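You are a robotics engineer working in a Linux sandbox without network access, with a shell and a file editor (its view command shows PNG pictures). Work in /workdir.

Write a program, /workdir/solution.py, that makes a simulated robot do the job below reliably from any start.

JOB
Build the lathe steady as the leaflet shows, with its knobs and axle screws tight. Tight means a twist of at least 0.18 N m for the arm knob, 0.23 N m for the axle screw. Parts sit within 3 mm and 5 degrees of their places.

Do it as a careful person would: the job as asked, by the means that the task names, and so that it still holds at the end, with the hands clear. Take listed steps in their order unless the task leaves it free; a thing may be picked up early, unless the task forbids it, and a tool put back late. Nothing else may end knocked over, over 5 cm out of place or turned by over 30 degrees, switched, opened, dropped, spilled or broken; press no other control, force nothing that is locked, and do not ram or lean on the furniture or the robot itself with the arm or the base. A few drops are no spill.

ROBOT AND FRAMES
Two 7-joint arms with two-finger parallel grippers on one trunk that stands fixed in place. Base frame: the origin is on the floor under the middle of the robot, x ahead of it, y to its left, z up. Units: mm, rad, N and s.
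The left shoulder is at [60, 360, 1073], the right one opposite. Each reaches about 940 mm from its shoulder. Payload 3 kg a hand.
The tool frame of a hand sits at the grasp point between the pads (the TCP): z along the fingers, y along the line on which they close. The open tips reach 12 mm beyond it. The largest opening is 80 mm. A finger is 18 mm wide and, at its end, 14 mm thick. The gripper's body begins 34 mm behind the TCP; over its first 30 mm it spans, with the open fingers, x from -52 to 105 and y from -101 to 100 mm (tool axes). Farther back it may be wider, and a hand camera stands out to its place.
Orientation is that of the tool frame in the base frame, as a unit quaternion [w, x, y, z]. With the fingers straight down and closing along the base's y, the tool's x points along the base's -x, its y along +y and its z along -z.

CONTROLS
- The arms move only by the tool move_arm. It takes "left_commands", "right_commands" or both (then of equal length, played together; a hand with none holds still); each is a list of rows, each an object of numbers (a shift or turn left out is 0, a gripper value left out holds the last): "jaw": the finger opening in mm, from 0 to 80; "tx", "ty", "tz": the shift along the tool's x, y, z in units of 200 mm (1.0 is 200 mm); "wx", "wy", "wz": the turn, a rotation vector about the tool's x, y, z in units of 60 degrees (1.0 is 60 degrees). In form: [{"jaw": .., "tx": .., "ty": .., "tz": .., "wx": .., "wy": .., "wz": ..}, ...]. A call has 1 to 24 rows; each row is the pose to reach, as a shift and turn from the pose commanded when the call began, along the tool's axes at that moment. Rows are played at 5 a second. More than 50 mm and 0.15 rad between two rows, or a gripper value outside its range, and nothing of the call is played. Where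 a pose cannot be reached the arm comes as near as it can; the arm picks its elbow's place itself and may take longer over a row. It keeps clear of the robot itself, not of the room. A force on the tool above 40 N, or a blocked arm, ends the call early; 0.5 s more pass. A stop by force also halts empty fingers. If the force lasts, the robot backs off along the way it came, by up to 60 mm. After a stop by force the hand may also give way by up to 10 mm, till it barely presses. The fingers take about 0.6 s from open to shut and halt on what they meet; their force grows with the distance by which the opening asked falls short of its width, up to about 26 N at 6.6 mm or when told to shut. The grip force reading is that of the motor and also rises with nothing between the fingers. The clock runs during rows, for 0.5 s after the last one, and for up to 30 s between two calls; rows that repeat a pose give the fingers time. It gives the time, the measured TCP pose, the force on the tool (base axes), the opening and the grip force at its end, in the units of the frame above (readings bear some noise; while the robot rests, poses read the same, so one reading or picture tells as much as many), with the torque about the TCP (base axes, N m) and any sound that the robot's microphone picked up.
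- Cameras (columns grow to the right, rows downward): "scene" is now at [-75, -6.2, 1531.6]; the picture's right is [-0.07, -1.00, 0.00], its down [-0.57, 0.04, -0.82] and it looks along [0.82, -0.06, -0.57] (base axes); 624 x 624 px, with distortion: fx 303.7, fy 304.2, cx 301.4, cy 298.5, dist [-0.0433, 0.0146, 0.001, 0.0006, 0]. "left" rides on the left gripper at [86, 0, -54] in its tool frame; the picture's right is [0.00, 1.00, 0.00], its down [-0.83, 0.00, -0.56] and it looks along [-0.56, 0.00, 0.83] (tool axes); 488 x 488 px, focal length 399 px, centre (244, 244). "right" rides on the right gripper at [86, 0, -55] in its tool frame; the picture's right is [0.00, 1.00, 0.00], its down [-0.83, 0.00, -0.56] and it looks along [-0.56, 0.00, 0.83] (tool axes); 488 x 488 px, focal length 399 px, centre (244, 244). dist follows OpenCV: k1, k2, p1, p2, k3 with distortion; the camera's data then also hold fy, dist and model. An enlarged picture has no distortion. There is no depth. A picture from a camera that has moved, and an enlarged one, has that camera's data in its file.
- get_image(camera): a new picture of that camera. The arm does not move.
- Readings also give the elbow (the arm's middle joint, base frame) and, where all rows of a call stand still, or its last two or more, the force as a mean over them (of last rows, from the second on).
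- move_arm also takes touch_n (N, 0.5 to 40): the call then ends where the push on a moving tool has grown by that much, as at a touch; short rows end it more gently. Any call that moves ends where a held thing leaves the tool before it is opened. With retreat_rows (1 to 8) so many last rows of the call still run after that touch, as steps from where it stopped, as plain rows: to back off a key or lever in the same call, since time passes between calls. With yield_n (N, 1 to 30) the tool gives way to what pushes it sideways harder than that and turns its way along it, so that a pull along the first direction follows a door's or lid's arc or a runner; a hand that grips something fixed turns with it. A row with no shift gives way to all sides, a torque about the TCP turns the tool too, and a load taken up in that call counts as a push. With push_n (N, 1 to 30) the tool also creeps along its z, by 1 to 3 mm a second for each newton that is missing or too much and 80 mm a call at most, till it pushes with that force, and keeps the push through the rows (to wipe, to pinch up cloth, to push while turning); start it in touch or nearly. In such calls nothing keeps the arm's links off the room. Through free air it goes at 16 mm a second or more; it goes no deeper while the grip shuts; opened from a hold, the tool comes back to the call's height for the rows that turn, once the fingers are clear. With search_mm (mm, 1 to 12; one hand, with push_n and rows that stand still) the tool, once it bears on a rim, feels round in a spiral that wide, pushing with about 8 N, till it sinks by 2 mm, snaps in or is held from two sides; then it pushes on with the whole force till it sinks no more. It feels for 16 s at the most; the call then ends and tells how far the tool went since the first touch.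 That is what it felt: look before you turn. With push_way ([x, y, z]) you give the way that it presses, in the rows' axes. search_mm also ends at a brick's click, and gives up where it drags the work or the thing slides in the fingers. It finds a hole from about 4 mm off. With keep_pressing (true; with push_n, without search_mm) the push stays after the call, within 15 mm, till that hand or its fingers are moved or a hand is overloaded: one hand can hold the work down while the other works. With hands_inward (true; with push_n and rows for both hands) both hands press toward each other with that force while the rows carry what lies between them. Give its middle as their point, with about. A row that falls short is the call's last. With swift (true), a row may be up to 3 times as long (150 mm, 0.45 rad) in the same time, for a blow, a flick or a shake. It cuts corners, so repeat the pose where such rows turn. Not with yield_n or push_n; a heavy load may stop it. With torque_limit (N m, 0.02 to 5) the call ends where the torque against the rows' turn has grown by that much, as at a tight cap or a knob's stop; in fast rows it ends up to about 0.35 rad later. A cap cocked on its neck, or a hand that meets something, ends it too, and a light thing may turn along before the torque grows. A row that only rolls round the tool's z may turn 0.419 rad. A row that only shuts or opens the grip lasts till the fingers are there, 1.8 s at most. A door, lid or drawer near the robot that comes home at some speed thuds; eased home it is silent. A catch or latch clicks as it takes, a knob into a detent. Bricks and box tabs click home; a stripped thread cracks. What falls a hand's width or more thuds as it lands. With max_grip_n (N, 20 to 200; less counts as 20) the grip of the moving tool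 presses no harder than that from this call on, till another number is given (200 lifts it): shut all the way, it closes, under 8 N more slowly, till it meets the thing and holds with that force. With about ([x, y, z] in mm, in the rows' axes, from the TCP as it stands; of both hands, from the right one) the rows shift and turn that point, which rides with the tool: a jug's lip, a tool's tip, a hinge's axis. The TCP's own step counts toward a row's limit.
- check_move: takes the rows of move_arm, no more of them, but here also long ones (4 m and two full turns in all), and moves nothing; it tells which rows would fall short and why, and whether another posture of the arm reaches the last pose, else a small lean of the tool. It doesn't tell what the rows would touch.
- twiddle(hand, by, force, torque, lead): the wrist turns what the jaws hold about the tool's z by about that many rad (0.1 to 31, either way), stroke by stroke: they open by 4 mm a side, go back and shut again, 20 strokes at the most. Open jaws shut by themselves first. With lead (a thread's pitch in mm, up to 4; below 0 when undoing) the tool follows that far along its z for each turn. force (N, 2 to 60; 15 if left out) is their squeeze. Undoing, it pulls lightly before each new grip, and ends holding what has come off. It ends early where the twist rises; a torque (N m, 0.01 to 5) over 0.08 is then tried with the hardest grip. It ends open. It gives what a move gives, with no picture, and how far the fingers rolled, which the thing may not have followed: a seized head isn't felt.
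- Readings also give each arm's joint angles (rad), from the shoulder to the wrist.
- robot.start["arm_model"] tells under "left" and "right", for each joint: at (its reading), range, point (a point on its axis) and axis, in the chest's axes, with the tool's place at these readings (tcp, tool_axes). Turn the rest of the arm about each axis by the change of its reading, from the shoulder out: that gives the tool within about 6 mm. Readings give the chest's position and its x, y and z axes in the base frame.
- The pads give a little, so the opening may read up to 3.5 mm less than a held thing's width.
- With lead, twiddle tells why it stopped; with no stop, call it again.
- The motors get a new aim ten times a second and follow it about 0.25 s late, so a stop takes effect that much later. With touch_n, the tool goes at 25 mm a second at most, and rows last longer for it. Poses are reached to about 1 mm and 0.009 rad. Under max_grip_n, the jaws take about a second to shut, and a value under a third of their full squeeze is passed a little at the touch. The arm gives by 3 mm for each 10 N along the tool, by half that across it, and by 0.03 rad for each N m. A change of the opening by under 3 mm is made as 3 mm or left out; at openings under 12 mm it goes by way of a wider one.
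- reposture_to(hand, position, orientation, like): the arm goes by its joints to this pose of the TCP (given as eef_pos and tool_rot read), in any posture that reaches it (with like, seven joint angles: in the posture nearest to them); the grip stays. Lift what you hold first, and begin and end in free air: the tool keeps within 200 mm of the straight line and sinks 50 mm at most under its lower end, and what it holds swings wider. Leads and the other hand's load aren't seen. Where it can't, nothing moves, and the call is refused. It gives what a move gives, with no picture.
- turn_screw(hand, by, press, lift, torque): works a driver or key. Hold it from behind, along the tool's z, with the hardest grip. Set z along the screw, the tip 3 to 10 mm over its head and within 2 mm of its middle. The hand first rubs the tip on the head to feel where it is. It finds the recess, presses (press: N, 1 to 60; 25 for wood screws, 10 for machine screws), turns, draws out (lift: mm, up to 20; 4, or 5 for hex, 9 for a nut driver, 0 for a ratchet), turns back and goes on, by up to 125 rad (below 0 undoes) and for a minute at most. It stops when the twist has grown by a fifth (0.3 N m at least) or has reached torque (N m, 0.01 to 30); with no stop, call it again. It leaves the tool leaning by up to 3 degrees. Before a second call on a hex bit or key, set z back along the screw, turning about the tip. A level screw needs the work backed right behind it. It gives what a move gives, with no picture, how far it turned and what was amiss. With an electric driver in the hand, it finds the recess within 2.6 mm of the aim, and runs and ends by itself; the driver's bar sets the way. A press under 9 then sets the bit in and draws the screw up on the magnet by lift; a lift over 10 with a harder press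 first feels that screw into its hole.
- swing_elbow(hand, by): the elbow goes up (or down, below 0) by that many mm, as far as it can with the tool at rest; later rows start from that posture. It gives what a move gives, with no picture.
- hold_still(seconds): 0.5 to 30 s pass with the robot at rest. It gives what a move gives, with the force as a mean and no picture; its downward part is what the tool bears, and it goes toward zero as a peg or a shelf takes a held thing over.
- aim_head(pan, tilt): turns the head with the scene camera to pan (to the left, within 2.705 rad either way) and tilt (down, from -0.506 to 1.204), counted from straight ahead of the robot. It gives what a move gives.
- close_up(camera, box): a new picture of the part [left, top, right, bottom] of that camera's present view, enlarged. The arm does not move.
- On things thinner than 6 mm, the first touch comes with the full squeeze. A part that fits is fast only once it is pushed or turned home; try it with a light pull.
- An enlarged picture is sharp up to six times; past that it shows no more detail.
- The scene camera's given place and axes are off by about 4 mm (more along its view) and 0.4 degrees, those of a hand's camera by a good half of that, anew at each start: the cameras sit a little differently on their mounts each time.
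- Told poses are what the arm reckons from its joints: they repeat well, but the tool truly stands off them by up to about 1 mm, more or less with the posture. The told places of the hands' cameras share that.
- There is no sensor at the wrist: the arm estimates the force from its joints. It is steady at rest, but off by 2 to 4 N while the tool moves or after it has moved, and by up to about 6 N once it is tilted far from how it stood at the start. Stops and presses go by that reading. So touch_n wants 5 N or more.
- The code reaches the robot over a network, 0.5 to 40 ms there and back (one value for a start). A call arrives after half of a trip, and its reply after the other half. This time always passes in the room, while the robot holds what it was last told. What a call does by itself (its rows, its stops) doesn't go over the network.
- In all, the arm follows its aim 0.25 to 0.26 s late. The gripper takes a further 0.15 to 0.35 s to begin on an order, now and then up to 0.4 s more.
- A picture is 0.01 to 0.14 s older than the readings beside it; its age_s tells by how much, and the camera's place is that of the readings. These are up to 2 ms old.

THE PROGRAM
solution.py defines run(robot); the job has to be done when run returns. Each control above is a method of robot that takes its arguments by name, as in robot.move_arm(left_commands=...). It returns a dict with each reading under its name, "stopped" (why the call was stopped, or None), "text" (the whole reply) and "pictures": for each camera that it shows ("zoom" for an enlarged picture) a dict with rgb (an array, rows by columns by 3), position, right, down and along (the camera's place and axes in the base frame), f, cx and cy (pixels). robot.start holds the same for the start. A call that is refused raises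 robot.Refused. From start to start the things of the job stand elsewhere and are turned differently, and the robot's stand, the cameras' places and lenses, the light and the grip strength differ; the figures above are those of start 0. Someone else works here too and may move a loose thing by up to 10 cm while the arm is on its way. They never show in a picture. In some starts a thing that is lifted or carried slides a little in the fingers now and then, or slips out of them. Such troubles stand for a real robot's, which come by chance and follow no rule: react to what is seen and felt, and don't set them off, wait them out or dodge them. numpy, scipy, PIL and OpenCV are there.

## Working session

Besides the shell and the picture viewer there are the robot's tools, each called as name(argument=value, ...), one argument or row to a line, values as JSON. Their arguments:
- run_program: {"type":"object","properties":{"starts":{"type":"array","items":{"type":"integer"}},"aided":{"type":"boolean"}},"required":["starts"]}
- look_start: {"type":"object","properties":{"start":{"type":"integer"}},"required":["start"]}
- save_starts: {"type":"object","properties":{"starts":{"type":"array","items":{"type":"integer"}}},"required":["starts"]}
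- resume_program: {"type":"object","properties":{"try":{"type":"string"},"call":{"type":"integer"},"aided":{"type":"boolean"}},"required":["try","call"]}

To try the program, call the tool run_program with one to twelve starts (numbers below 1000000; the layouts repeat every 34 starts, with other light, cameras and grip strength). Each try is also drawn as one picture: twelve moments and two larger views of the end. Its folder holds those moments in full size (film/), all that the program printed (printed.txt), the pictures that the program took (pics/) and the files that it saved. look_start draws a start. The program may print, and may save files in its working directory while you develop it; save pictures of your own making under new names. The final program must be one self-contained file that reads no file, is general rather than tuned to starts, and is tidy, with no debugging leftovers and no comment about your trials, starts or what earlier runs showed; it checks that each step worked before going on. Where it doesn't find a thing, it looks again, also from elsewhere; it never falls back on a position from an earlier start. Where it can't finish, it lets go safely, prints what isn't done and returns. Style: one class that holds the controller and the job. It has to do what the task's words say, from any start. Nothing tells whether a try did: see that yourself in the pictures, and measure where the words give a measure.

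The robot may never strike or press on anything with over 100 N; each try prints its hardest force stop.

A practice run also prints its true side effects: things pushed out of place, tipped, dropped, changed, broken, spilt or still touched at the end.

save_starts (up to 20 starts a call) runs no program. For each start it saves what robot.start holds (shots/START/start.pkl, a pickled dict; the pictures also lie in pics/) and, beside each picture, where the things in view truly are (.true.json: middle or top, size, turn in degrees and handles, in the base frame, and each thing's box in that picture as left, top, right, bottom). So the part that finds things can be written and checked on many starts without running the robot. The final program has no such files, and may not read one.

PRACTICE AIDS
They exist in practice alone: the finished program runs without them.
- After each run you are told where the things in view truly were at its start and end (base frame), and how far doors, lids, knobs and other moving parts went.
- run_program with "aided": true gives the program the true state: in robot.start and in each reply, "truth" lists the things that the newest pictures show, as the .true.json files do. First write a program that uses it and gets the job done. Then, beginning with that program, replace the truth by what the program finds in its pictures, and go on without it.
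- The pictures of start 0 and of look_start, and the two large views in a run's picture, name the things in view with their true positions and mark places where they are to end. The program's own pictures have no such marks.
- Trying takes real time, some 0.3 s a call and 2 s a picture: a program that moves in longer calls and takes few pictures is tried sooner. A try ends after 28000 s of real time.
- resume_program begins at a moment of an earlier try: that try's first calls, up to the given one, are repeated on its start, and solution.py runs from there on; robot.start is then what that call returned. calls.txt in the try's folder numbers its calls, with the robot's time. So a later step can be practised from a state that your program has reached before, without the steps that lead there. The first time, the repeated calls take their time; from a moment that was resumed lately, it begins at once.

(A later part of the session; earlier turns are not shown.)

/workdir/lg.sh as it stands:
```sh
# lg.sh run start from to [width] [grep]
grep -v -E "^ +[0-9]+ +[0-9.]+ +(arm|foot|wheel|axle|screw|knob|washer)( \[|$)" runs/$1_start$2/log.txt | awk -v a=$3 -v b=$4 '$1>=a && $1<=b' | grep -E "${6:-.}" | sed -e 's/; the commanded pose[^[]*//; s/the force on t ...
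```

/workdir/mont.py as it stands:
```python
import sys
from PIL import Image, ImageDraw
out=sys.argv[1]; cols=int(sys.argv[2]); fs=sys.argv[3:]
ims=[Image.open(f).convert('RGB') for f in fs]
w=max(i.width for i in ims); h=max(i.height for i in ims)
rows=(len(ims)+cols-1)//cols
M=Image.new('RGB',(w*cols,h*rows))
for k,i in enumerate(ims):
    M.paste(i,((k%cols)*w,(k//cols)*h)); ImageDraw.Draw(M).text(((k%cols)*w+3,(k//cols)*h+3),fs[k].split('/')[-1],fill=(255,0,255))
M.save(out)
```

```bash
cd /workdir && cat src/b_models.py src/c_fit.py
```

```text
# ---------------------------------------------------------------- the parts

RING_TOP, STUD_TOP, STUD_RADIUS, SLOT, HOLE = 18.0, 46.0, 104.0, 17.0, -45.0
STUDS = deg([0, 120, 240])
BOARD_TOP, KEY_BLOCK, KEY_DEPTH = 9.0, np.array([110.0, -290.0, 45.0]), 43.0


def rounded(length, width, low, high, radius):
    cuts = np.array([[0, 1, 1], [1, 0, 1], [1, 1, 0], [0.42, 0.42, 0.42]]) * radius
    cloud = np.vstack([block(length - 2 * x, width - 2 * y, low + z, high - z).cloud for x, y, z in cuts])
    return changed(block(length, width, low, high), cloud=cloud)


def cone(narrow, wide, low, high):
    return changed(cylinder(wide, low, high), cloud=np.vstack([circle(narrow, low), circle(wide, high)]))


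def opening(radius, z, centre=(0, 0), facing=UP):
    return circle(radius, z, centre), facing


def model(*layers, height):
    solids = [solid for part in layers for solid in part.solids]
    return Bag(layers=layers, solids=solids, height=height, middle=UP * height / 2,
               skin=np.vstack([skin(solid) for solid in solids]))


MODELS = {
    "board": model(
        layer(block(305, 795, -0.1, 0), dark=True),
        layer(block(160, 24, 0, 12, (-50, -292)), block(160, 24, 0, 28, (-50, -355)),
              marks=[opening(radius, z, (x, y)) for x in (-115, -50, 15)
                     for radius, z, y in ((5.4, 12, -292), (3.3, 28, -355))]),
        layer(block(36, 40, 0, KEY_BLOCK[2], KEY_BLOCK[:2]), marks=[opening(3.8, KEY_BLOCK[2], KEY_BLOCK[:2])]),
        height=0),
    "ring": model(
        layer(changed(cylinder(125, 0, RING_TOP), bore=66), block(60, 140, 0, RING_TOP, (-120, 0)),
              marks=[(circle(67.5, RING_TOP, corners=64), UP)]),
        layer(*[block(44, 6.5, RING_TOP, RING_TOP + 3.6, (heading(a) * 96.6 + heading(a + np.pi / 2) * side)[:2], a)
                for a in STUDS for side in (-18, 18)], dark=True),
        layer(*[cylinder(3, RING_TOP, STUD_TOP, heading(a)[:2] * STUD_RADIUS, 0.8) for a in STUDS],
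              *[cylinder(4, RING_TOP, RING_TOP + 16, (-134, y), 0.9) for y in (-40, 40)]),
        height=36),
    "foot": model(
        layer(block(120, 28, 0, 30), marks=[opening(4.3, z, (x, 0), UP * np.sign(z - 1))
                                            for x in (-40, 40) for z in (0, 30)]),
        height=30),
    "arm": model(
        layer(block(118, 28, 0, 12), marks=[opening(5.3, 12, (HOLE, 0)), (rectangle(23, 6.9, 12, (SLOT, 0)), UP)]),
        height=12),
    "washer": model(
        layer(cylinder(13, 0, 9, chamfer=0.5), marks=[opening(3.4, 8.6), opening(3.4, 0.4, facing=-UP)]),
        height=9),
    "knob": model(
        layer(cylinder(7, 0, 9, chamfer=0.5)),
        layer(cylinder(12.7, 9, 22, chamfer=1),
              *[cylinder(4.4, 9, 22, heading(a)[:2] * 11.4, 1, 16) for a in deg(np.arange(0, 360, 60))], dark=True),
        height=22),
    "axle": model(
        layer(cylinder(5, 0, 6, chamfer=0.5), cylinder(9, 6, 11, chamfer=0.6), cylinder(6, 11, 30, chamfer=0.6),
              marks=[opening(3.1, 29.2)]),
        height=30),
    "wheel": model(
        layer(cylinder(19, 0.4, 17.6, chamfer=2, corners=28),
              marks=[opening(6.25, 17.5), opening(6.25, 0.5, facing=-UP)]),
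        height=18),
    "screw": model(
        layer(cylinder(2.85, 0, 35.5, chamfer=0.9), cylinder(8.9, 35.5, 36.8), cylinder(4.8, 36.8, 42, chamfer=0.4),
              dark=True),
        height=42),
    "key": model(
        layer(cylinder(2.5, 0, 76), dark=True),
        layer(cone(4.1, 7.9, 76, 92), rounded(75.5, 19.8, 92, 114, 3)),
        height=114),
}


# ---------------------------------------------------------------- pictures

def project(shot, points):
    local = (np.asarray(points, float) - shot.frame[:3, 3]) @ shot.frame[:3, :3]
    return local[..., :2] / np.maximum(local[..., 2:], 1e-3) * shot.f + shot.centre


def unproject(shot, pixels, z):
    """Where the rays through pixels meet the level z."""
    flat = (np.asarray(pixels, float) - shot.centre) / shot.f
    rays = np.concatenate([flat, np.ones_like(flat[..., :1])], -1) @ shot.frame[:3, :3].T
    return shot.frame[:3, 3] + rays * (z - shot.frame[2, 3]) / np.minimum(rays[..., 2:], -1e-3)


def scale_at(shot, point):
    """Pixels per mm at a point."""
    return shot.f / max((point - shot.frame[:3, 3]) @ shot.frame[:3, 2], 1.0)


def sample(image, pixels):
    pixels = np.asarray(pixels, np.float32)
    return cv2.remap(image, pixels[..., 0], pixels[..., 1], cv2.INTER_LINEAR, borderMode=cv2.BORDER_REPLICATE)


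def hull(pixels):
    """Indices of the convex hull, running so that (dy, -dx) points outward."""
    return cv2.convexHull(pixels.astype(np.float32), returnPoints=False)[:, 0]


def depth_inside(polygon, pixels):
    """How far pixels lie inside a convex polygon."""
    along = np.roll(polygon, -1, 0) - polygon
    outward = along[:, ::-1] * [1, -1] / (np.hypot(*along.T)[:, None] + 1e-9)
    return ((polygon * outward).sum(1) - pixels @ outward.T).min(1)


def paint(mask, pixels, value=1):
    corners = cv2.convexHull(np.round(np.clip(pixels, -3e3, 3e3) * 16).astype(np.int32))
    cv2.fillConvexPoly(mask, corners, value, cv2.LINE_8, 4)


def trace(points, pixels, spacing):
    """Evenly spaced samples of a closed outline: points, pixels and outward normals."""
    along = np.roll(pixels, -1, 0) - pixels
    lengths = np.hypot(*along.T) + 1e-9
    ends = np.cumsum(lengths)
    steps = np.linspace(0, ends[-1], int(np.clip(ends[-1] / spacing, 8, 400)), endpoint=False) + 0.01
    edge = np.minimum(np.searchsorted(ends, steps), len(ends) - 1)
    share = (1 - (ends[edge] - steps) / lengths[edge])[:, None]
    spots = points[edge] + share * (np.roll(points, -1, 0) - points)[edge]
    return spots, pixels[edge] + share * along[edge], along[edge][:, ::-1] * [1, -1] / lengths[edge, None]


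def in_view(shot, points, border=3):
    """Which points lie inside the picture and behind none of its blinds (the fingers and what they hold)."""
    pixels = project(shot, points)
    seen = ((pixels > border) & (pixels < shot.size - 1 - border)).all(-1)
    for solid in shot.blinds:
        back = inverse(solid.frame)
        eye = apply(back, shot.frame[:3, 3])
        rays = apply(back, points) - eye + 1e-9
        near, far = np.sort([(-solid.half - eye) / rays, (solid.half - eye) / rays], 0)
        seen &= near.max(-1) > np.minimum(far.min(-1), 0.995)
    return seen


def in_sight(shot, points):
    """Which points are in view and not behind the shot's screen of heights."""
    seen = in_view(shot, points)
    if shot.screen is not None:
        rays = points[seen, None] + units(shot.frame[:3, 3] - points[seen])[:, None] * np.arange(4, 130, 5)[:, None]
        seen[seen] = (rays[..., 2] > height_at(shot.screen, rays) - 2).all(1)
    return seen


def outline(shot, layers, frame, spacing, focus=None):
    """The visible outline of a model: points (in its frame), normals (in the picture), dark inside or not."""
    eye = apply(inverse(frame), shot.frame[:3, 3])
    covers, found = [], []
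    for part in reversed(layers):
        loops = [(solid.cloud, part.dark) for solid in part.solids]
        loops += [(points, True) for points, facing in part.marks if unit(eye - points[0]) @ facing > 0.25]
        shapes = []
        for points, _ in loops:
            pixels = project(shot, apply(frame, points))
            order = hull(pixels)
            shapes.append((points[order], pixels[order]))
        bodies = [pixels for _, pixels in shapes[:len(part.solids)]]
        for index, (points, corners) in enumerate([] if part.mute else shapes):
            spots, pixels, normals = trace(points, corners, spacing)
            seen = np.ones(len(spots), bool)
            for other in covers:
                seen &= depth_inside(other, pixels) < -2.0
            if index < len(bodies):
                for other in bodies[:index] + bodies[index + 1:]:
                    seen &= depth_inside(other, pixels) < -0.3
            found.append(np.c_[spots, normals, np.full(len(spots), loops[index][1])][seen])
        covers += bodies
    found = np.vstack(found)
    if focus is not None:
        found = found[np.hypot(*(found[:, :2] - focus[:2]).T) < focus[2]]
    found = found[in_sight(shot, apply(frame, found[:, :3]))]
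    return found[:, :3], found[:, 3:5], found[:, 5] > 0


def edge_strength(step, dark):
    """Strength of colour steps (outside minus inside); around a dark thing only a rise counts."""
    return np.where(dark, np.maximum(step.mean(-1), 0), np.sqrt((step ** 2).mean(-1)))


def find_edges(shot, pixels, normals, dark, reach):
    """Offset along each normal, and strength, of the best edge within reach."""
    stride = max(0.5, reach / 8)
    width = max(2, int(round(0.8 / stride)))
    count = int(np.ceil(reach / stride)) + 1
    offsets = np.arange(-count - width, count + width + 1) * stride
    spots = pixels[:, None] + offsets[:, None] * normals[:, None]
    across = normals[:, None, ::-1] * [1, -1] * max(1.0, stride)
    profile = sum(sample(shot.image, spots + k * across) for k in (-1, 0, 1)) / 3
    profile = cv2.blur(profile, (3, 1))
    strength = edge_strength(profile[:, 2 * width:] - profile[:, :-2 * width], dark[:, None])
    offsets = offsets[width:-width]
    before, here, after = strength[:, :-2], strength[:, 1:-1], strength[:, 2:]
    merit = np.sqrt(here) * ((here >= before) & (here > after)) * np.exp(-0.7 * (offsets[1:-1] / reach) ** 2)
    rows, best = np.arange(len(pixels)), merit.argmax(1)
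    a, b, c = before[rows, best], here[rows, best], after[rows, best]
    fine = np.clip(0.5 * (a - c) / np.minimum(a - 2 * b + c, -1e-6), -0.5, 0.5)
    gloom = 1 + 30 / (10 + profile.mean((1, 2)))
    return offsets[best + 1] + fine * stride, b * gloom * (merit[rows, best] > 0)


def best_shift(shot, pixels, normals, dark, reach):
    """The shift in the picture, within reach, that lays an outline best on edges."""
    stride = max(1.0, reach / 9)
    grid = np.arange(-9, 10) * stride
    shifts = np.stack(np.meshgrid(grid, grid), -1).reshape(-1, 2)
    shifts = shifts[np.hypot(*shifts.T) <= reach + 0.01]
    few = slice(None, None, max(1, len(pixels) // 150))
    spots, span = pixels[few] + shifts[:, None], normals[few] * max(1.5, stride)
    strength = edge_strength(sample(shot.image, spots + span) - sample(shot.image, spots - span), dark[few])
    merit = (strength / (strength + 20)).mean(1) * (1 - 0.1 * (np.hypot(*shifts.T) / reach) ** 2)
    return shifts[merit.argmax()]


def level_guesses(shot, layers, frame, pivot, count=4):
    """The poses, shifted on the level and turned about a pivot, that lay a model's outline best on edges."""
    points, normals, dark = outline(shot, layers, frame, 6)
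    if len(points) < 8:
        return []
    few, grid = slice(None, None, max(1, len(points) // 200)), np.arange(-24, 25, 3)
    shifts, span, guesses = np.array(list(product(grid, grid, [0]))), normals[few] * 2.5 * scale_at(shot, frame[:3, 3]), []
    for spun in (turned(frame, UP * angle, pivot) for angle in deg(np.arange(-28, 29, 2))):
        spots = project(shot, apply(spun, points[few]) + shifts[:, None])
        strength = edge_strength(sample(shot.image, spots + span) - sample(shot.image, spots - span), dark[few])
        merit = (strength / (strength + 20)).mean(1)
        guesses.append((merit.max(), shifted(spun, shifts[merit.argmax()])))
    return [guess for _, guess in sorted(guesses, key=lambda guess: -guess[0])[:count]]


def fit(shots, layers, frame, doubt, reach, middle=(0, 0, 0), slack=0.0, focus=None):
    """Lays a model on the edges of pictures, starting from a pose.

    doubt holds the standard deviations of that pose (shifts along and turns
    about the base axes), reach how far (mm) the outline may have to move, and
    slack how far (mm) each picture may be off against the others. With a focus
    (x, y, radius) only that much of the model counts.
    """
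    start, nudges = frame, np.zeros((len(shots), 2))
    prior = np.diag(np.maximum(np.r_[doubt, np.full(nudges.size, slack)], 1e-5) ** -2.0)
    result = Bag(pose=frame, match=0.0, pairs=[], seen=0)
    for stage, share in enumerate((1.0, 0.45, 0.45, 0.25, 0.12, 0.0, 0.0)):
        centre = apply(frame, middle)
        rows, misses, weights, widths, hits, result.pairs = [], [], [], [], [], []
        for index, shot in enumerate(shots):
            scale = scale_at(shot, centre)
            points, normals, dark = outline(shot, layers, frame, max(3.0, 0.8 * scale), focus)
            if len(points) < 8:
                continue
            world = apply(frame, points)
            pixels = project(shot, world) + nudges[index] * scale
            span = max(2.0, 0.35 * scale, share * reach * scale)
            if stage == 0:
                offsets = normals @ best_shift(shot, pixels, normals, dark, span)
                strength = np.full(len(points), 30.0)
            else:
                offsets, strength = find_edges(shot, pixels, normals, dark, span)
            depth = (world - shot.frame[:3, 3]) @ shot.frame[:3, 2]
            slope = np.c_[normals * shot.f, -((pixels - shot.centre) * normals).sum(1)] / depth[:, None]
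            slope = slope @ shot.frame[:3, :3].T
            own = np.kron(np.eye(len(shots))[index], normals * scale)
            noise = max(0.5, 0.12 * scale, 0.3 * span if stage else 0) * np.sqrt(max(1, len(points) / 40))
            sure = strength ** 2 / (strength ** 2 + 8 ** 2)
            rows.append(np.c_[slope, np.cross(world - centre, slope) * (stage > 0), own] / noise)
            misses.append(offsets / noise)
            weights.append(sure)
            widths.append(np.full(len(points), (0.4 if stage else 9) * span / noise))
            hits.append(sure * (np.abs(offsets) < max(1.2, 0.3 * scale)))
            result.pairs.append((shot, points, pixels + offsets[:, None] * normals, normals, sure))
        if not rows:
            return Bag(pose=start, match=0.0, pairs=[], seen=0)
        rows, misses, weights, widths, hits = map(np.concatenate, (rows, misses, weights, widths, hits))
        gone = np.r_[centre - apply(start, middle), turn_vector(frame[:3, :3] @ start[:3, :3].T), nudges.ravel()]
        step = np.zeros(len(gone))
        for _ in range(4):
            weight = weights / (1 + ((misses - rows @ step) / widths) ** 2) ** 2
            step = np.linalg.solve(rows.T @ (rows * weight[:, None]) + prior, rows.T @ (weight * misses) - prior @ gone)
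        frame, nudges = shifted(turned(frame, step[3:6], centre), step[:3]), nudges + step[6:].reshape(-1, 2)
        result.pose, result.match, result.seen = frame, float(hits.mean()), len(hits)
    return result


def best_of(fits):
    return max(fits, key=lambda found: found.match)


def pad_edges(shot, mount):
    """The borders between each white finger and its dark pad: points (tool frame), pixels, normals, weights."""
    shot, found = changed(shot, frame=mount), []
    for side in (1, -1):
        lines = np.array([np.linspace([8.5, 9.4, -3], [8.5, 9.4, 5], 9), np.linspace([6, 8, -6.1], [-5, 8, -6.1], 9)])
        lines = (lines + [0, shot.jaw / 2, 0]) * [1, side, 1]
        pixels = project(shot, lines)
        along = pixels[:, -1] - pixels[:, 0]
        normals = np.repeat(side * along[:, ::-1] * [1, -1] / np.hypot(*along.T)[:, None], 9, 0)
        pixels, dark = pixels.reshape(-1, 2), np.ones(18, bool)
        for reach in (30, 6):
            pixels = pixels + best_shift(shot, pixels, normals, dark, reach)
        offsets, strength = find_edges(shot, pixels, normals, dark, 3)
        found.append((lines.reshape(-1, 3), pixels + offsets[:, None] * normals, normals, (strength > 25) * 1.0))
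    return found


def calibrate(fits, mount):
    """The camera's true pose on the hand, from fits of the ring at rest and from the pads in those pictures."""
    pairs = [found.pairs[0] for found in fits]
    pads = [edges for shot, *_ in pairs for edges in pad_edges(shot, mount)]

    def corrected(frame, change):
        return frame @ pose(change[:3], turn(change[3:] / 1000))

    def misses(change):
        camera, ring = corrected(mount, change[:6]), corrected(fits[0].pose, change[6:])
        sets = [(inverse(shot.tool) @ ring, points, pixels, normals, sure * np.sqrt(40 / len(sure)))
                for shot, points, pixels, normals, sure in pairs] + [(np.eye(4), *edges) for edges in pads]
        lens = Bag(frame=camera, f=pairs[0][0].f, centre=pairs[0][0].centre)
        return np.concatenate([((project(lens, apply(frame, points)) - pixels) * normals).sum(1) * weights
                               for frame, points, pixels, normals, weights in sets] + [change[:3] / 6, change[3:6] / 12])

    best = least_squares(misses, np.zeros(12), loss="cauchy", f_scale=0.7).x
    return Bag(mount=corrected(mount, best[:6]), ring=corrected(fits[0].pose, best[6:]))
```

```bash
cd /workdir && ./lg.sh 032 68 49 330 200 'DROP|RESULT|!!|<plan|seen key|shut|see_held|lower' | cut -c1-260 | head -70; ls runs/032_start68 | grep see_held | head -30
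```

```text
 55 98.0 lower right off [ 0.18 0.2 -0.26] rot 0.4 F [-1.3, -1.1, -0.4] str 705
 56 99.8 shut 19.6
 59 103.3 fit see_held d [-1.52 -1.47 0.4 ] r [ 0.8 -1. -0.4] match 0.81/183 of 
 63 108.1 lower right off [-1.92 -0.19 39.38] rot 0.1 F [-0.7, -0.5, 1.8] str 707
 66 112.4 lower right off [-1.62 0.61 39.68] rot 0.4 F [0.1, -0.3, -0.5] str 707
 70 118.7 lower right off [-0.73 -0.09 13.08] rot 0.1 F [-0.3, -1.2, -2.3] str 707
 79 131.7 lower right off [0.05 0.84 0.45] rot 0.1 F [-0.4, -0.3, -0.5] str 701
 80 133.0 shut 19.6
 82 136.2 DROP 0
 105 166.0 <plan PLAN idx 0 cost 10.3 | key [ 847.9 -351.1 772.3] tilt90.4>179 yaw-90.7 m0.77 | pick right [ 786.5 -350.1 777.6] yaw0 lean18>-4 g(-72, 90)[ 0. -5.7 61.4] open21 | put right [ 861.7 -34
 108 187.6 seen key [ 846.1 -349.6 764.9] tilt86.0>179 yaw-91.1 m0.70 d [-1.67 0.91 -2.99]
 108 187.6 <plan PLAN idx 0 cost 7.7 | key [ 846.1 -349.6 764.9] tilt86.0>179 yaw-91.1 m0.77 | pick right [ 784.9 -349.3 776.6] yaw0 lean14>-1 g(-72, 90)[ 0. -7.4 61.9] open21 | put right [ 860.5 -345
 111 190.8 seen key [ 846.6 -350.4 764.9] tilt86.0>179 yaw-91.3 m0.71 d [ 0.5 -0.52 -0.01]
 114 195.9 lower right off [ 0.31 -0.11 0.88] rot 0.3 F [0.2, -1.0, -1.1] str 601
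 115 197.3 shut 3.9
 118 204.8 fit see_held d [18. 0.02 24.01] r [ 0. 33. 0.] match 0.22/137 of 8 17 13 17 16 17 18 15 11 22 7 12 12 11 16 9 9 10 7 10 8 8 9
 122 209.8 lower right off [-0.35 -0.03 39.08] rot 0.1 F [0.4, -0.7, -0.2] str 650
 125 213.6 lower right off [ 0.48 -0.01 38.88] rot 0.6 F [-0.4, -1.3, 0.2] str 651
 128 217.8 lower right off [ 0.62 -0.15 38.88] rot 0.2 F [0.6, -0.6, -0.2] str 649
 131 221.8 lower right off [ 0.33 0.1 39.08] rot 0.3 F [0.8, -0.4, -0.3] str 649
 134 225.9 lower right off [ 0.07 0.14 38.88] rot 0.2 F [1.0, -0.7, 0.3] str 651
 137 229.8 lower right off [ 0.51 0.1 38.88] rot 0.3 F [1.5, -2.0, 0.2] str 651
 140 234.0 lower right off [ 0.19 -0.06 39.08] rot 0.2 F [0.1, -0.6, -1.7] str 649
 144 237.8 fit see_held d [17.77 0.04 23.61] r [ 0.2 32.8 -0.1] match 0.22/137 of 11 16 11 15 14 15 15 16 11 21 15 12 9 9 15 9 8 8 9 10 8 13 6
 148 242.7 lower right off [ 0.2 0.11 38.98] rot 0.4 F [0.9, -0.9, -0.5] str 650
 151 246.9 lower right off [ 0.33 -0.57 39.08] rot 0.3 F [-0.2, -1.3, -1.0] str 650
 154 251.0 lower right off [-0.33 0.5 39.08] rot 0.3 F [0.6, -0.2, -0.4] str 649
 157 255.1 lower right off [ 0.58 0.14 38.78] rot 0.8 F [1.6, -1.0, -1.2] str 649
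 160 259.0 lower right off [-0.38 -0.31 38.78] rot 0.1 F [0.9, -1.1, -0.6] str 651
 163 262.9 lower right off [-0.14 -0.65 38.88] rot 0.2 F [0.8, -0.6, -0.6] str 651
 166 266.8 lower right off [ 0.44 -0.72 38.88] rot 0.2 F [0.9, -0.6, -0.8] str 649
 170 270.9 fit see_held d [18.62 -0.21 24.4 ] r [ 0.1 33.5 0.1] match 0.22/137 of 11 18 13 14 15 15 16 16 13 21 15 11 9 9 14 10 7 10 7 9 8 5 7
 174 275.7 lower right off [ 0.54 -0.36 39.08] rot 0.4 F [1.0, -0.7, -0.7] str 650
 177 279.8 lower right off [ 0.27 -0.44 38.88] rot 0.2 F [0.1, -1.7, -0.7] str 650
 180 283.9 lower right off [ 0.12 -0.18 38.78] rot 0.1 F [-0.1, 0.2, -0.6] str 649
 183 287.4 lower right off [ 0.23 -0.13 38.78] rot 0.1 F [-1.7, -0.5, 0.2] str 649
 186 291.3 lower right off [-0.34 0.31 38.88] rot 0.1 F [0.5, -0.8, -0.2] str 650
 189 295.3 lower right off [ 0. -0.43 38.88] rot 0.0 F [0.2, -0.2, -0.7] str 651
 192 299.3 lower right off [-0.11 0.11 38.88] rot 0.3 F [0.1, -0.5, 0.2] str 649
 196 303.4 fit see_held d [ 0.82 -0.03 5.33] r [0. 6.1 0. ] match 0.19/263 of 11 18 12 14 14 14 16 16 15 17 16 11 9 8 13 9 8 7 7 9 8 11 4
 200 308.4 lower right off [ 0.09 0.13 38.78] rot 0.5 F [-0.2, -1.1, 0.7] str 650
 203 312.3 lower right off [ 0.62 0.15 38.88] rot 0.3 F [-0.2, -1.1, -0.4] str 651
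 206 316.4 lower right off [-0.13 -0.08 38.88] rot 0.3 F [0.1, -0.2, -0.6] str 649
 209 320.2 lower right off [ 0.18 -0.24 38.88] rot 0.4 F [-0.2, 0.8, -1.6] str 649
 212 325.7 lower right off [-0.09 -0.19 38.98] rot 0.4 F [0.2, -0.4, -0.4] str 651
 215 329.9 lower right off [ 0.45 -0.43 38.98] rot 0.2 F [0.6, -0.6, -0.3] str 651
 218 333.8 lower right off [-0.16 0.2 39.08] rot 0.2 F [0.1, -0.5, -0.3] str 649
 220 336.6 !! return_key RuntimeError('the key would not go into its block') 
 223 344.2 fit see_held d [19.86 -0. 25.42] r [ 0. 34.4 -0.1] match 0.19/142 of 18 16 13 15 10 14 15 13 8 18 16 11 9 9 11 14 14 7 9 14 13 10 8
 226 349.6 lower right off [0.71 0.99 2.48] rot 0.3 F [2.7, 1.0, 3.9] str 601
 248 379.3 <plan PLAN idx 0 cost 16.7 | key [ 848.2 -346.9 774.5] tilt91.2>179 yaw89.5 m0.73 | pick right [ 786.8 -345.5 778.9] yaw0 lean20>-18 g(-72, 90)[ 0. -5.7 61.4] open21 | put right [ 861.7 -34
 251 398.5 seen key [ 846.6 -346.5 765.5] tilt86.0>179 yaw88.9 m0.68 d [-1.52 -0.06 -3.86]
 251 398.5 <plan PLAN idx 0 cost 13.7 | key [ 846.6 -346.5 765.5] tilt86.0>179 yaw88.9 m0.73 | pick right [ 785.3 -346.1 777.3] yaw0 lean14>-2 g(-72, 90)[ 0. -7.4 61.9] open21 | put right [ 860.5 -345
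 254 402.2 seen key [ 846.5 -347.1 765.5] tilt86.0>179 yaw88.7 m0.72 d [-0.06 -0.4 -0.03]
 257 407.3 lower right off [-0.38 -0.19 0.28] rot 0.3 F [-0.2, -0.9, -0.3] str 601
 258 408.6 shut 4.2
 261 415.9 fit see_held d [18.72 0.09 24.7 ] r [-0. 33.6 -0.1] match 0.22/140 of 11 18 14 14 15 13 18 16 13 21 8 12 10 10 18 9 10 9 9 10 9 9 10
 265 420.6 lower right off [ 0.11 -0.19 39.68] rot 0.2 F [1.8, -1.1, -0.9] str 650
 268 424.2 lower right off [-0.56 -0.17 39.78] rot 0.2 F [0.9, -0.9, -0.9] str 650
 271 427.8 lower right off [ 0.29 -0.11 39.88] rot 0.3 F [0.5, -0.9, -0.5] str 649
 274 431.7 lower right off [-0.1 0.34 39.78] rot 0.2 F [0.7, -0.8, -0.8] str 649
 277 435.6 lower right off [-0.27 0.08 39.78] rot 0.2 F [-0.2, -0.6, -1.0] str 650
 280 439.5 lower right off [ 0.17 -0.16 39.58] rot 0.2 F [-0.2, -1.2, -0.4] str 651
 283 443.5 lower right off [ 0.56 0.08 39.78] rot 0.0 F [-0.3, 0.1, 0.3] str 649
 287 447.3 fit see_held d [18.7 0.03 24.42] r [ 0.1 33.5 -0. ] match 0.23/143 of 11 17 13 14 15 17 16 16 14 22 8 11 10 9 19 11 10 9 9 10 9 8 6
 291 452.1 lower right off [ 0.01 -0.04 39.88] rot 0.1 F [1.1, -0.9, -0.3] str 649
 294 456.0 lower right off [ 0.14 0.18 39.78] rot 0.2 F [0.3, -0.2, -0.4] str 650
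 297 460.0 lower right off [-0.11 0.14 39.88] rot 0.2 F [1.4, -1.4, 0.6] str 649
 300 463.7 lower right off [ 0.1 0.39 39.68] rot 0.2 F [1.1, -1.5, 0.1] str 648
 303 467.4 lower right off [ 0.53 -0.57 39.78] rot 0.3 F [2.0, -0.4, -0.1] str 650
f0059_see_held.jpg
f0118_see_held.jpg
f0144_see_held.jpg
f0170_see_held.jpg
f0196_see_held.jpg
f0223_see_held.jpg
f0261_see_held.jpg
f0287_see_held.jpg
f0313_see_held.jpg
f0339_see_held.jpg
f0365_see_held.jpg
f0400_see_held.jpg
f0426_see_held.jpg
f0452_see_held.jpg
f0478_see_held.jpg
f0506_see_held.jpg
f0542_see_held.jpg
```

```bash
cd /workdir && python3 mont.py pics/m.png 3 runs/032_start68/f0111_pick.jpg runs/032_start68/f0118_see_held.jpg runs/032_start68/f0261_see_held.jpg $(ls runs/032_start74/f*see_held.jpg | sed -n '2p;3p;5p'); ls runs/032_start74/f*see_held.jpg; ./lg.sh 032 74 49 700 200 'DROP|RESULT|!!|<plan|seen key|shut|see_held' | cut -c1-230 | head -50
```

```text
runs/032_start74/f0059_see_held.jpg
runs/032_start74/f0150_see_held.jpg
runs/032_start74/f0166_see_held.jpg
runs/032_start74/f0217_see_held.jpg
runs/032_start74/f0269_see_held.jpg
 56 96.8 shut 19.9
 59 100.3 fit see_held d [-2.29 -0.67 -0.16] r [ 0.4 -1.5 0.1] match 0.83/180 of 
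 79 127.2 shut 19.9
 81 130.5 DROP 0
 105 192.0 seen key [ 860.5 -302.9 772.4] tilt86.0>-140 yaw-49.7 m0.32 d [ 5.49 -1.32 -17.93]
 141 228.3 <plan PLAN idx None cost 8.2 | key [ 857.9 -303. 794.8] tilt104.6>-139 yaw-46.7 m0.57 | pick right [ 813.3 -340.8 789.2] yaw40 lean5>26 g(-99, 90)[ 0. -9.4 58. ] open21 | put right [ 664.6 
 143 261.4 seen key [ 857.6 -304. 795.5] tilt105.2>-139 yaw-47.3 m0.60 d [-0.55 -0.55 0.2 ]
 147 267.6 shut 4.5
 150 272.0 fit see_held d [22.2 0.24 51.02] r [ 0.2 56.2 -0.3] match 0.37/107 of 29 30 26 28 25 33 32 20 19 29 24 19 25 17 14 25 27 37 12 25 26 15 14
 155 280.9 <plan PLAN idx 0 cost 6.4 | key [ 693.2 -481. 743.7] tilt86.1>-119 yaw150.2 m0.57 | pick right [ 661.8 -535.7 756.5] yaw60 lean23>59 g(-63, 90)[ 0. -8.5 63.8] open21 | put right [ 858.9 -34
 158 284.8 seen key [ 692.7 -481.6 748.6] tilt89.0>-120 yaw149.5 m0.63 d [-1.2 -0.36 2.03]
 162 291.2 shut 4.8
 166 300.3 fit see_held d [ 0.2 -0.22 -0.84] r [-0.2 -0.6 0.3] match 0.96/249 of 
 174 311.5 RESULT stowed True [ 864.5 -340.6 752.9] tilt0.2>-82 yaw-44.6
 181 323.4 shut 19.9
 183 327.2 DROP 1
 207 358.8 <plan PLAN idx 0 cost 6.5 | key [ 837.5 -225.3 751.3] tilt82.3>-135 yaw-44.2 m0.70 | pick right [ 792.4 -269.9 767.3] yaw45 lean10>38 g(-72, 90)[ 0. -7.4 64.9] open21 | put right [ 859.6 -3
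 209 377.3 seen key [ 836.8 -226.7 752. ] tilt82.3>-135 yaw-44.6 m0.66 d [-0.99 -1.02 0.73]
 213 383.7 shut 4.8
 217 392.8 fit see_held d [ 0.39 -0.15 0.83] r [ 0.1 -1. 0.1] match 0.25/322 of 25 21 21 17 19 11 15 15 16 18 15 17 10 10 7 14 12 16 7 11 14 12 9
 225 404.6 RESULT stowed True [ 864.5 -340.6 752.9] tilt1.5>150 yaw-38.5
 232 416.4 shut 19.6
 234 420.7 DROP 2
 257 450.2 <plan PLAN idx 0 cost 15.0 | key [ 747.2 -158.8 799.5] tilt106.3>178 yaw-87.8 m0.56 | pick right [ 685.8 -156.2 789.3] yaw-1 lean34>-7 g(-72, 90)[ 0. -7.4 61.9] open21 | put right [ 859.6 -
 260 473.9 seen key [ 746.7 -159.5 799.5] tilt106.4>177 yaw-88.3 m0.59 d [-0.45 -0.4 -0.18]
 264 480.7 shut 4.5
 269 492.9 fit see_held d [20.98 -0.06 26.69] r [ 0.1 35.4 0. ] match 0.18/144 of 12 15 13 14 15 15 15 12 11 18 6 10 8 10 13 8 10 15 4 11 13 15 7
 277 504.6 RESULT stowed True [ 864.4 -340.2 753. ] tilt0.6>48 yaw-70.8
```

View /workdir/pics/m.png

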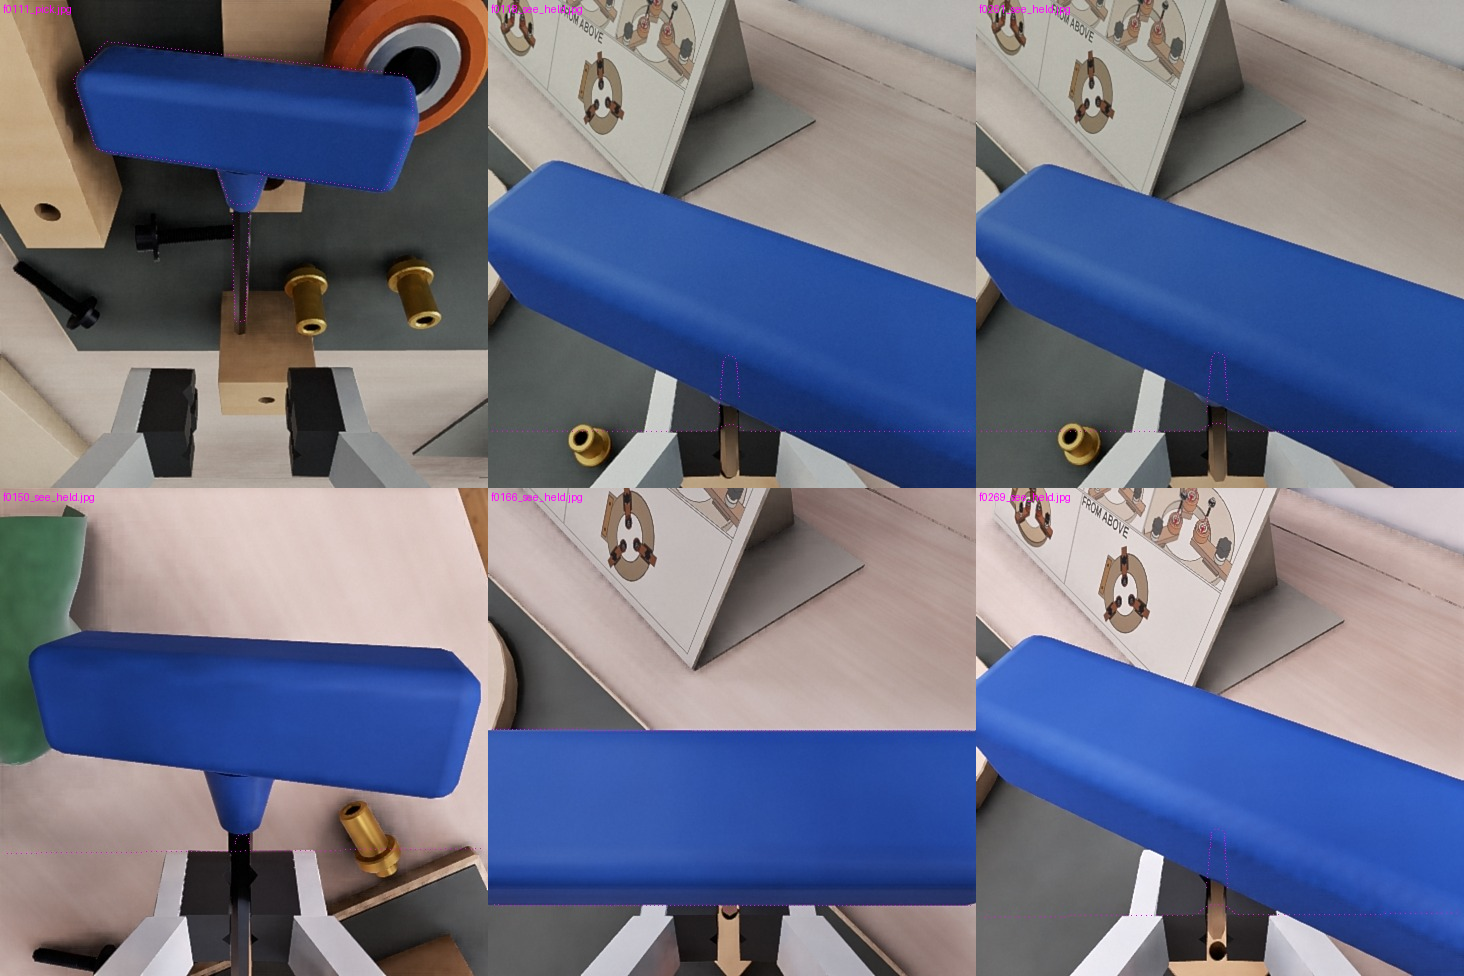

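```bash
cd /workdir && sed -n 1,200p src/f_plan.py
```

```text
# ---------------------------------------------------------------- ways to hold a part

# width: between the pads; span: the stretch of the part's height that the pads may bear on, of which they need `least`;
# tcp: its height in a straight grip; twins: turns about z that leave the part alike; tilt: the most (degrees) between
# fingers and axis; entry: the height over its seat at which the part meets its peg or hole; drop: a fall that it takes.
HOLDS = {
    "foot": Bag(width=28.0, span=(5, 29), least=8, tcp=21.0, twins=2, tilt=36, entry=16.0, drop=2.0),
    "arm": Bag(width=28.0, span=(0.5, 11.5), least=3.5, tcp=16.7, twins=1, tilt=28, entry=28.0, drop=2.0),
    "washer": Bag(width=26.0, span=(0.5, 8.5), least=3.5, tcp=13.5, twins=24, tilt=55, entry=16.0, drop=3.0),
    "knob": Bag(width=28.5, span=(10, 21), least=5, tcp=19.0, twins=6, tilt=136, entry=7.0, drop=0.8),
    "axle": Bag(width=12.0, span=(12, 29), least=7, tcp=27.0, twins=24, tilt=136, entry=6.0, drop=0.8),
    "wheel": Bag(width=38.0, span=(2.5, 15.5), least=5, tcp=17.0, twins=24, tilt=55, entry=19.0, drop=3.0),
    "screw": Bag(width=5.7, span=(7, 34), least=9, tcp=28.0, twins=24, tilt=118, entry=35.5, drop=3.0),
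    "key": Bag(width=5.7, span=(44, 75), least=9, tcp=62.0, twins=2, tilt=100, entry=KEY_DEPTH, drop=3.0),
}
KEY_GRIP = 106.0
RING_LANE = (cylinder(129, 0, 30), block(68, 148, 0, 30, (-120, 0)))
STEADY_ROOM = (block(100, 170, 0, 30, (-125, 0)), *[block(80, 90, 0, 30, heading(a)[:2] * 125, a) for a in STUDS])
CLEARANCES = ((4, 16, 0.0), (2, 12, 0.7), (1, 8, 2.0), (0, 5, 5.0))  # free margin, extra opening, cost


def make_grip(rotation, anchor, spot, width, cost=0.0, family=None, across=True):
    """A grip: `part` is the part's pose in the tool frame, with its point `anchor` at a spot (x, z) of the pads.

    With a direct grip the part can be mounted, and is let go `rise` above its seat. `doubt` is the play that
    the pads leave to the part, and `reading` the range in which the shut jaws then stand.
    """
    part = pose(np.array([spot[0], 0, spot[1]]) - rotation @ anchor, rotation)
    return Bag(part=part, tool=inverse(part), width=width, cost=cost, family=family, across=across, direct=False, rise=0.0,
               doubt=[1.5, 0.1, 1.5, 0.01, 0.05, 0.01], reading=(max(1.5, width - 5), width + 1.2))


def bearing_length(kind, grip, anchor, spin):
    """The length on which the pads bear on the part, or zero if a wider piece of it is in the hand's way."""
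    hold, points = HOLDS[kind], apply(grip.part, MODELS[kind].skin)
    beside = (np.abs(points[:, 1]) > grip.width / 2 + 0.6) & (np.abs(points[:, 0]) < 9.2) & (points[:, 2] < 12.5)
    if beside.any() or any(((points + 3 > low) & (points - 3 < high)).all(1).any() for low, high in HAND_BOXES):
        return 0.0
    lengths = []
    for x in (-5.7, 5.7) if kind == "knob" and not spin else (anchor[0],):
        edge = apply(grip.part, np.linspace([x, 0, hold.span[0]], [x, 0, hold.span[1]], 40))
        lengths.append(((np.abs(edge[:, 0]) < 8.3) & (edge[:, 2] > -4.5) & (edge[:, 2] < 11)).mean() * np.ptp(hold.span))
    return min(lengths)


def grips_across(kind):
    """Grips that close across the part's axis."""
    hold, found = HOLDS[kind], []
    middle = np.mean(hold.span)
    anchors = {"arm": [(x, 0, middle) for x in (0, -16, 16, -33, 33, -49, 49)],
               "foot": [(x, 0, middle) for x in (0, -20, 20, -45, 45)],
               "screw": [(0, 0, middle + z) for z in (-2, -1, 0, 1, 2)],
               "key": [(0, 0, middle + z) for z in (-6, -3, 0, 3)]}.get(kind, [(0, 0, middle)])
    spins = {"arm": (0, 180), "knob": (0, 30), "key": (90,)}.get(kind, (0,))
    for tilt, spin, anchor in product(range(-135, 136, 9), spins, anchors):
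        if abs(tilt) > hold.tilt:
            continue
        rotation = turn([0, deg(tilt), 0]) @ FINGERS_DOWN @ turn(UP * deg(spin))
        depths = (3.5, 6, 7.8, 9.5, 11, 12.5) if tilt else hold.tcp - middle + np.array([0, 1.5, 3, 5, 8])
        for spot in product((0,) if kind in BARS else (0, -3, 3, -6, 6), depths):
            grip = make_grip(rotation, anchor, spot, 31.6 if spin == 30 else hold.width, 0.0, (tilt, spin))
            length = bearing_length(kind, grip, anchor, spin)
            if length < hold.least:
                continue
            grip.cost = (4 * hold.least / length + 0.1 * abs(spot[0]) + 0.03 * abs(anchor[0]) + 0.5 * (spin == 30)
                         + 0.03 * abs(tilt) * (kind not in PINS))
            if kind == "screw":
                depth = min(9.0, apply(grip.tool, fingers(0, 0, 99))[:, 2].min() - 1.3)
                grip.direct, grip.rise = depth > 5.5 and 25 < abs(tilt) < 65, hold.entry - depth
                grip.cost += (0.3 * (9 - depth) + 1.5 * (tilt > 0)) * grip.direct
            elif kind == "key":
                grip.direct, grip.rise = 25 < abs(tilt) < 73, 2.0
            else:
                grip.direct = not tilt and not spot[0] and spin != 30 and abs(anchor[0]) < 25
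                grip.cost += 0.1 * spot[1] * grip.direct
                if grip.direct:
                    grip.doubt = [1.5, 0.1, 1.5, 0.003, 0.02, 0.003] if kind in BARS else [0.3, 0.1, 2, 0.003, 0.01, 0.01]
            found.append(grip)
    return found


def grips_on_flange(kind):
    """Grips that close across the flange of a lying part."""
    flange = MODELS[kind].solids[1]
    return [make_grip(turn([0, deg(tilt), 0]) @ FINGERS_DOWN, flange.frame[:3, 3], spot, 2 * flange.half[0],
                      6 + 0.2 * abs(spot[0]) + 0.2 * spot[1], (tilt, 2), False)
            for tilt in (*range(45, 136, 9), *range(-135, -44, 9)) for spot in product((0, -3.5, 3.5, -6, 6), (6, 8, 9.5))]


def grips_along(kind):
    """Grips that close on the two ends of a lying part."""
    shape = MODELS[kind]
    return [make_grip(turn([deg(skew), 0, 0]), shape.middle, spot, shape.height, 8 + 0.2 * abs(spot[0]) + 0.2 * spot[1], (skew, 1), False)
            for skew in (*range(70, 111, 10), *range(-110, -69, 10)) for spot in product((0, -4, 4), (5, 6.5, 8))]


@cache
def grips(kind, direct=False):
    found = grips_across(kind) + (grips_on_flange(kind) + grips_along(kind) if kind in ("screw", "axle") else [])
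    return [grip for grip in found if grip.direct or not direct]


def pinch_fit(points, spots):
    """How the pads meet a body, given in the tool's axes, when it is shifted to each of the spots (x, z).

    Gives the y of both contacts and how far they are from facing each other: infinite if one is off its pad.
    """
    x, y, z = points.T.astype(np.float32)
    x, z = (own + shifts[:, None] for own, shifts in zip((x, z), spots.T.astype(np.float32)))
    between, padded = (np.abs(x) < 9.2) & (z < 12.5), (np.abs(x) < 7.8) & (z > -4.5) & (z < 11)
    high, low = np.where(between, y, -99).max(1), np.where(between, y, 99).min(1)
    contacts = [padded & (y > high[:, None] - 0.7), padded & (y < low[:, None] + 0.7)]
    misses = [np.where(contacts, place, np.inf).min(2).max(0) - np.where(contacts, place, -np.inf).max(2).min(0) for place in (x, z)]
    return high, low, np.hypot(*np.maximum(misses, 0))


def pinches(thing):
    """Makeshift grips from all sides, for a part that no proper grip can take as it lies. It may turn in them."""
    shape, found = MODELS[thing.kind], []
    points = np.vstack([skin(solid, max(2.0, solid.half[:2].max() / 14)) for solid in shape.solids])
    offsets = {"screw": np.outer([-8, 4, 15], UP), "axle": np.outer([-5, 5], UP),
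               "key": np.array([[-25, 0, 46], [25, 0, 46], [0, 0, 10]])}.get(thing.kind, np.zeros((1, 3)))
    anchors = shape.middle + (np.outer([0, -35, 35], [1, 0, 0]) if thing.kind in BARS else offsets)
    spots = np.array(list(product((0, -3.5, 3.5, -7, 7, -10, 10), (4, 7, 9.5, 12, 14.5))))
    outward = min((centre_of(thing) - shoulder for shoulder in SHOULDERS.values()), key=np.linalg.norm)
    for yaw, tilt, roll, anchor in product(range(0, 360, 15), range(-49, 50, 7), range(-20, 21, 10), anchors):
        tool = turn(UP * (bearing(outward) + deg(yaw))) @ FINGERS_DOWN @ turn([0, deg(tilt), 0]) @ turn([deg(roll), 0, 0])
        rotation = tool.T @ thing.pose[:3, :3]
        if (HAND_CORNERS @ tool[2]).min() < -30 or thing.kind in BARS and np.abs(rotation[1]).max() < 0.97:
            continue
        for spot, high, low, miss in zip(spots, *pinch_fit((points - anchor) @ rotation.T, spots)):
            if miss < 0.4 * (high - low) < 19:
                cost = 6 + 12 * miss / (high - low) + 0.25 * abs(spot[0]) + 0.03 * spot[1] ** 2
                grip = make_grip(rotation, anchor + rotation[1] * (high + low) / 2, spot, np.ceil(high - low), cost, (tilt, roll), False)
                grip.doubt, grip.reading = [2, 1, 2, 0.15, 0.15, 0.15], (1.5, grip.width + 3)
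                found.append(grip)
    return found


def ring_grips():
    """Grips on the ring's band, with one finger in the bore."""
    return [make_grip(FINGERS_DOWN @ turn(UP * (side * np.pi / 2 - a)), heading(a) * 96, (0, depth), 58.0, depth / 3)
            for a in deg(np.arange(-135, 136, 15)) for side in (1, -1) for depth in (17, 24)]


def head_grip():
    """The grip on a screw's head, with the fingertips."""
    head = MODELS["screw"].solids[-1]
    return make_grip(FINGERS_DOWN, UP * head.cloud[:, 2].min(), (0, 13), 2 * head.half[0])


def key_grip(frame):
    """The grip on the key's handle, from above, the way round that suits the right wrist."""
    grip = make_grip(FINGERS_DOWN @ turn(UP * np.pi * (frame[:3, 0] @ heading(deg(160)) > 0)), UP * KEY_GRIP, (0, 0), 20.0)
    grip.doubt = [1.5, 0.3, 1.5, 0.01, 0.04, 0.01]
    return grip


def within_reach(hand, frame, part, pivot, most):
    """The tool pose for the key's frame, leaned toward the robot as far as the reach asks and by `most` degrees at most."""
    axis = np.cross(frame[:3, 1] * np.sign(frame[0, 1]), UP)
    tools = [turned(frame, axis * lean, apply(frame, UP * pivot)) @ inverse(part) for lean in deg(np.arange(0, most + 0.1, 0.5))]
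    return next((tool for tool in tools if posture(hand, tool)[0] < 710), tools[-1])


def lies(frame):
    return abs(frame[2, 2]) < 0.7


def twins(kind, frame):
    """The poses in which a part looks as it does in this one. One that lies on its side may also be rolled a little."""
    count = HOLDS[kind].twins
    if count == 24 and tilt_of(frame) > 0.02:
        frame = pose(frame[:3, 3], turn(UP * bearing(frame[:3, 2])) @ turn([0, tilt_of(frame), 0]))
    spins = np.arange(count) * 360 / count
    if lies(frame):
        spins = np.add.outer(spins[::12 if count == 24 else 1], np.arange(-18, 19, 6)).ravel()
    return np.array([frame @ level_pose((0, 0, 0), spin) for spin in deg(spins)])


def nearest_twin(kind, frame, like):
    """The twin of a part's pose that is turned least against another pose."""
    if kind in DISCS and frame[:3, 2] @ like[:3, 2] < 0:
        frame = flipped(frame, MODELS[kind].middle[2])
    count, own = HOLDS[kind].twins, frame[:3, :3].T @ like[:3, :3]
    spin = np.arctan2(own[1, 0] - own[0, 1], own[0, 0] + own[1, 1])
    return frame @ level_pose((0, 0, 0), spin if count == 24 or lies(frame) else spin - wrap(spin, 2 * np.pi / count))


# ---------------------------------------------------------------- planning

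def margins(heights):
    """A height map widened by each margin that the planner asks about."""
    return {margin: widen(heights, margin) for margin in (0, 1, 2, 4, 7)}


def tightness(room, tools, width):
    """The cost of the lack of room around tool poses, and the opening that the fingers can have there."""
    cost, opening = np.full(len(tools), np.inf), np.zeros(len(tools))
    left = np.flatnonzero((headroom(room[0], tools, fingers(width, width + 5, 99)) > 0.7)
```

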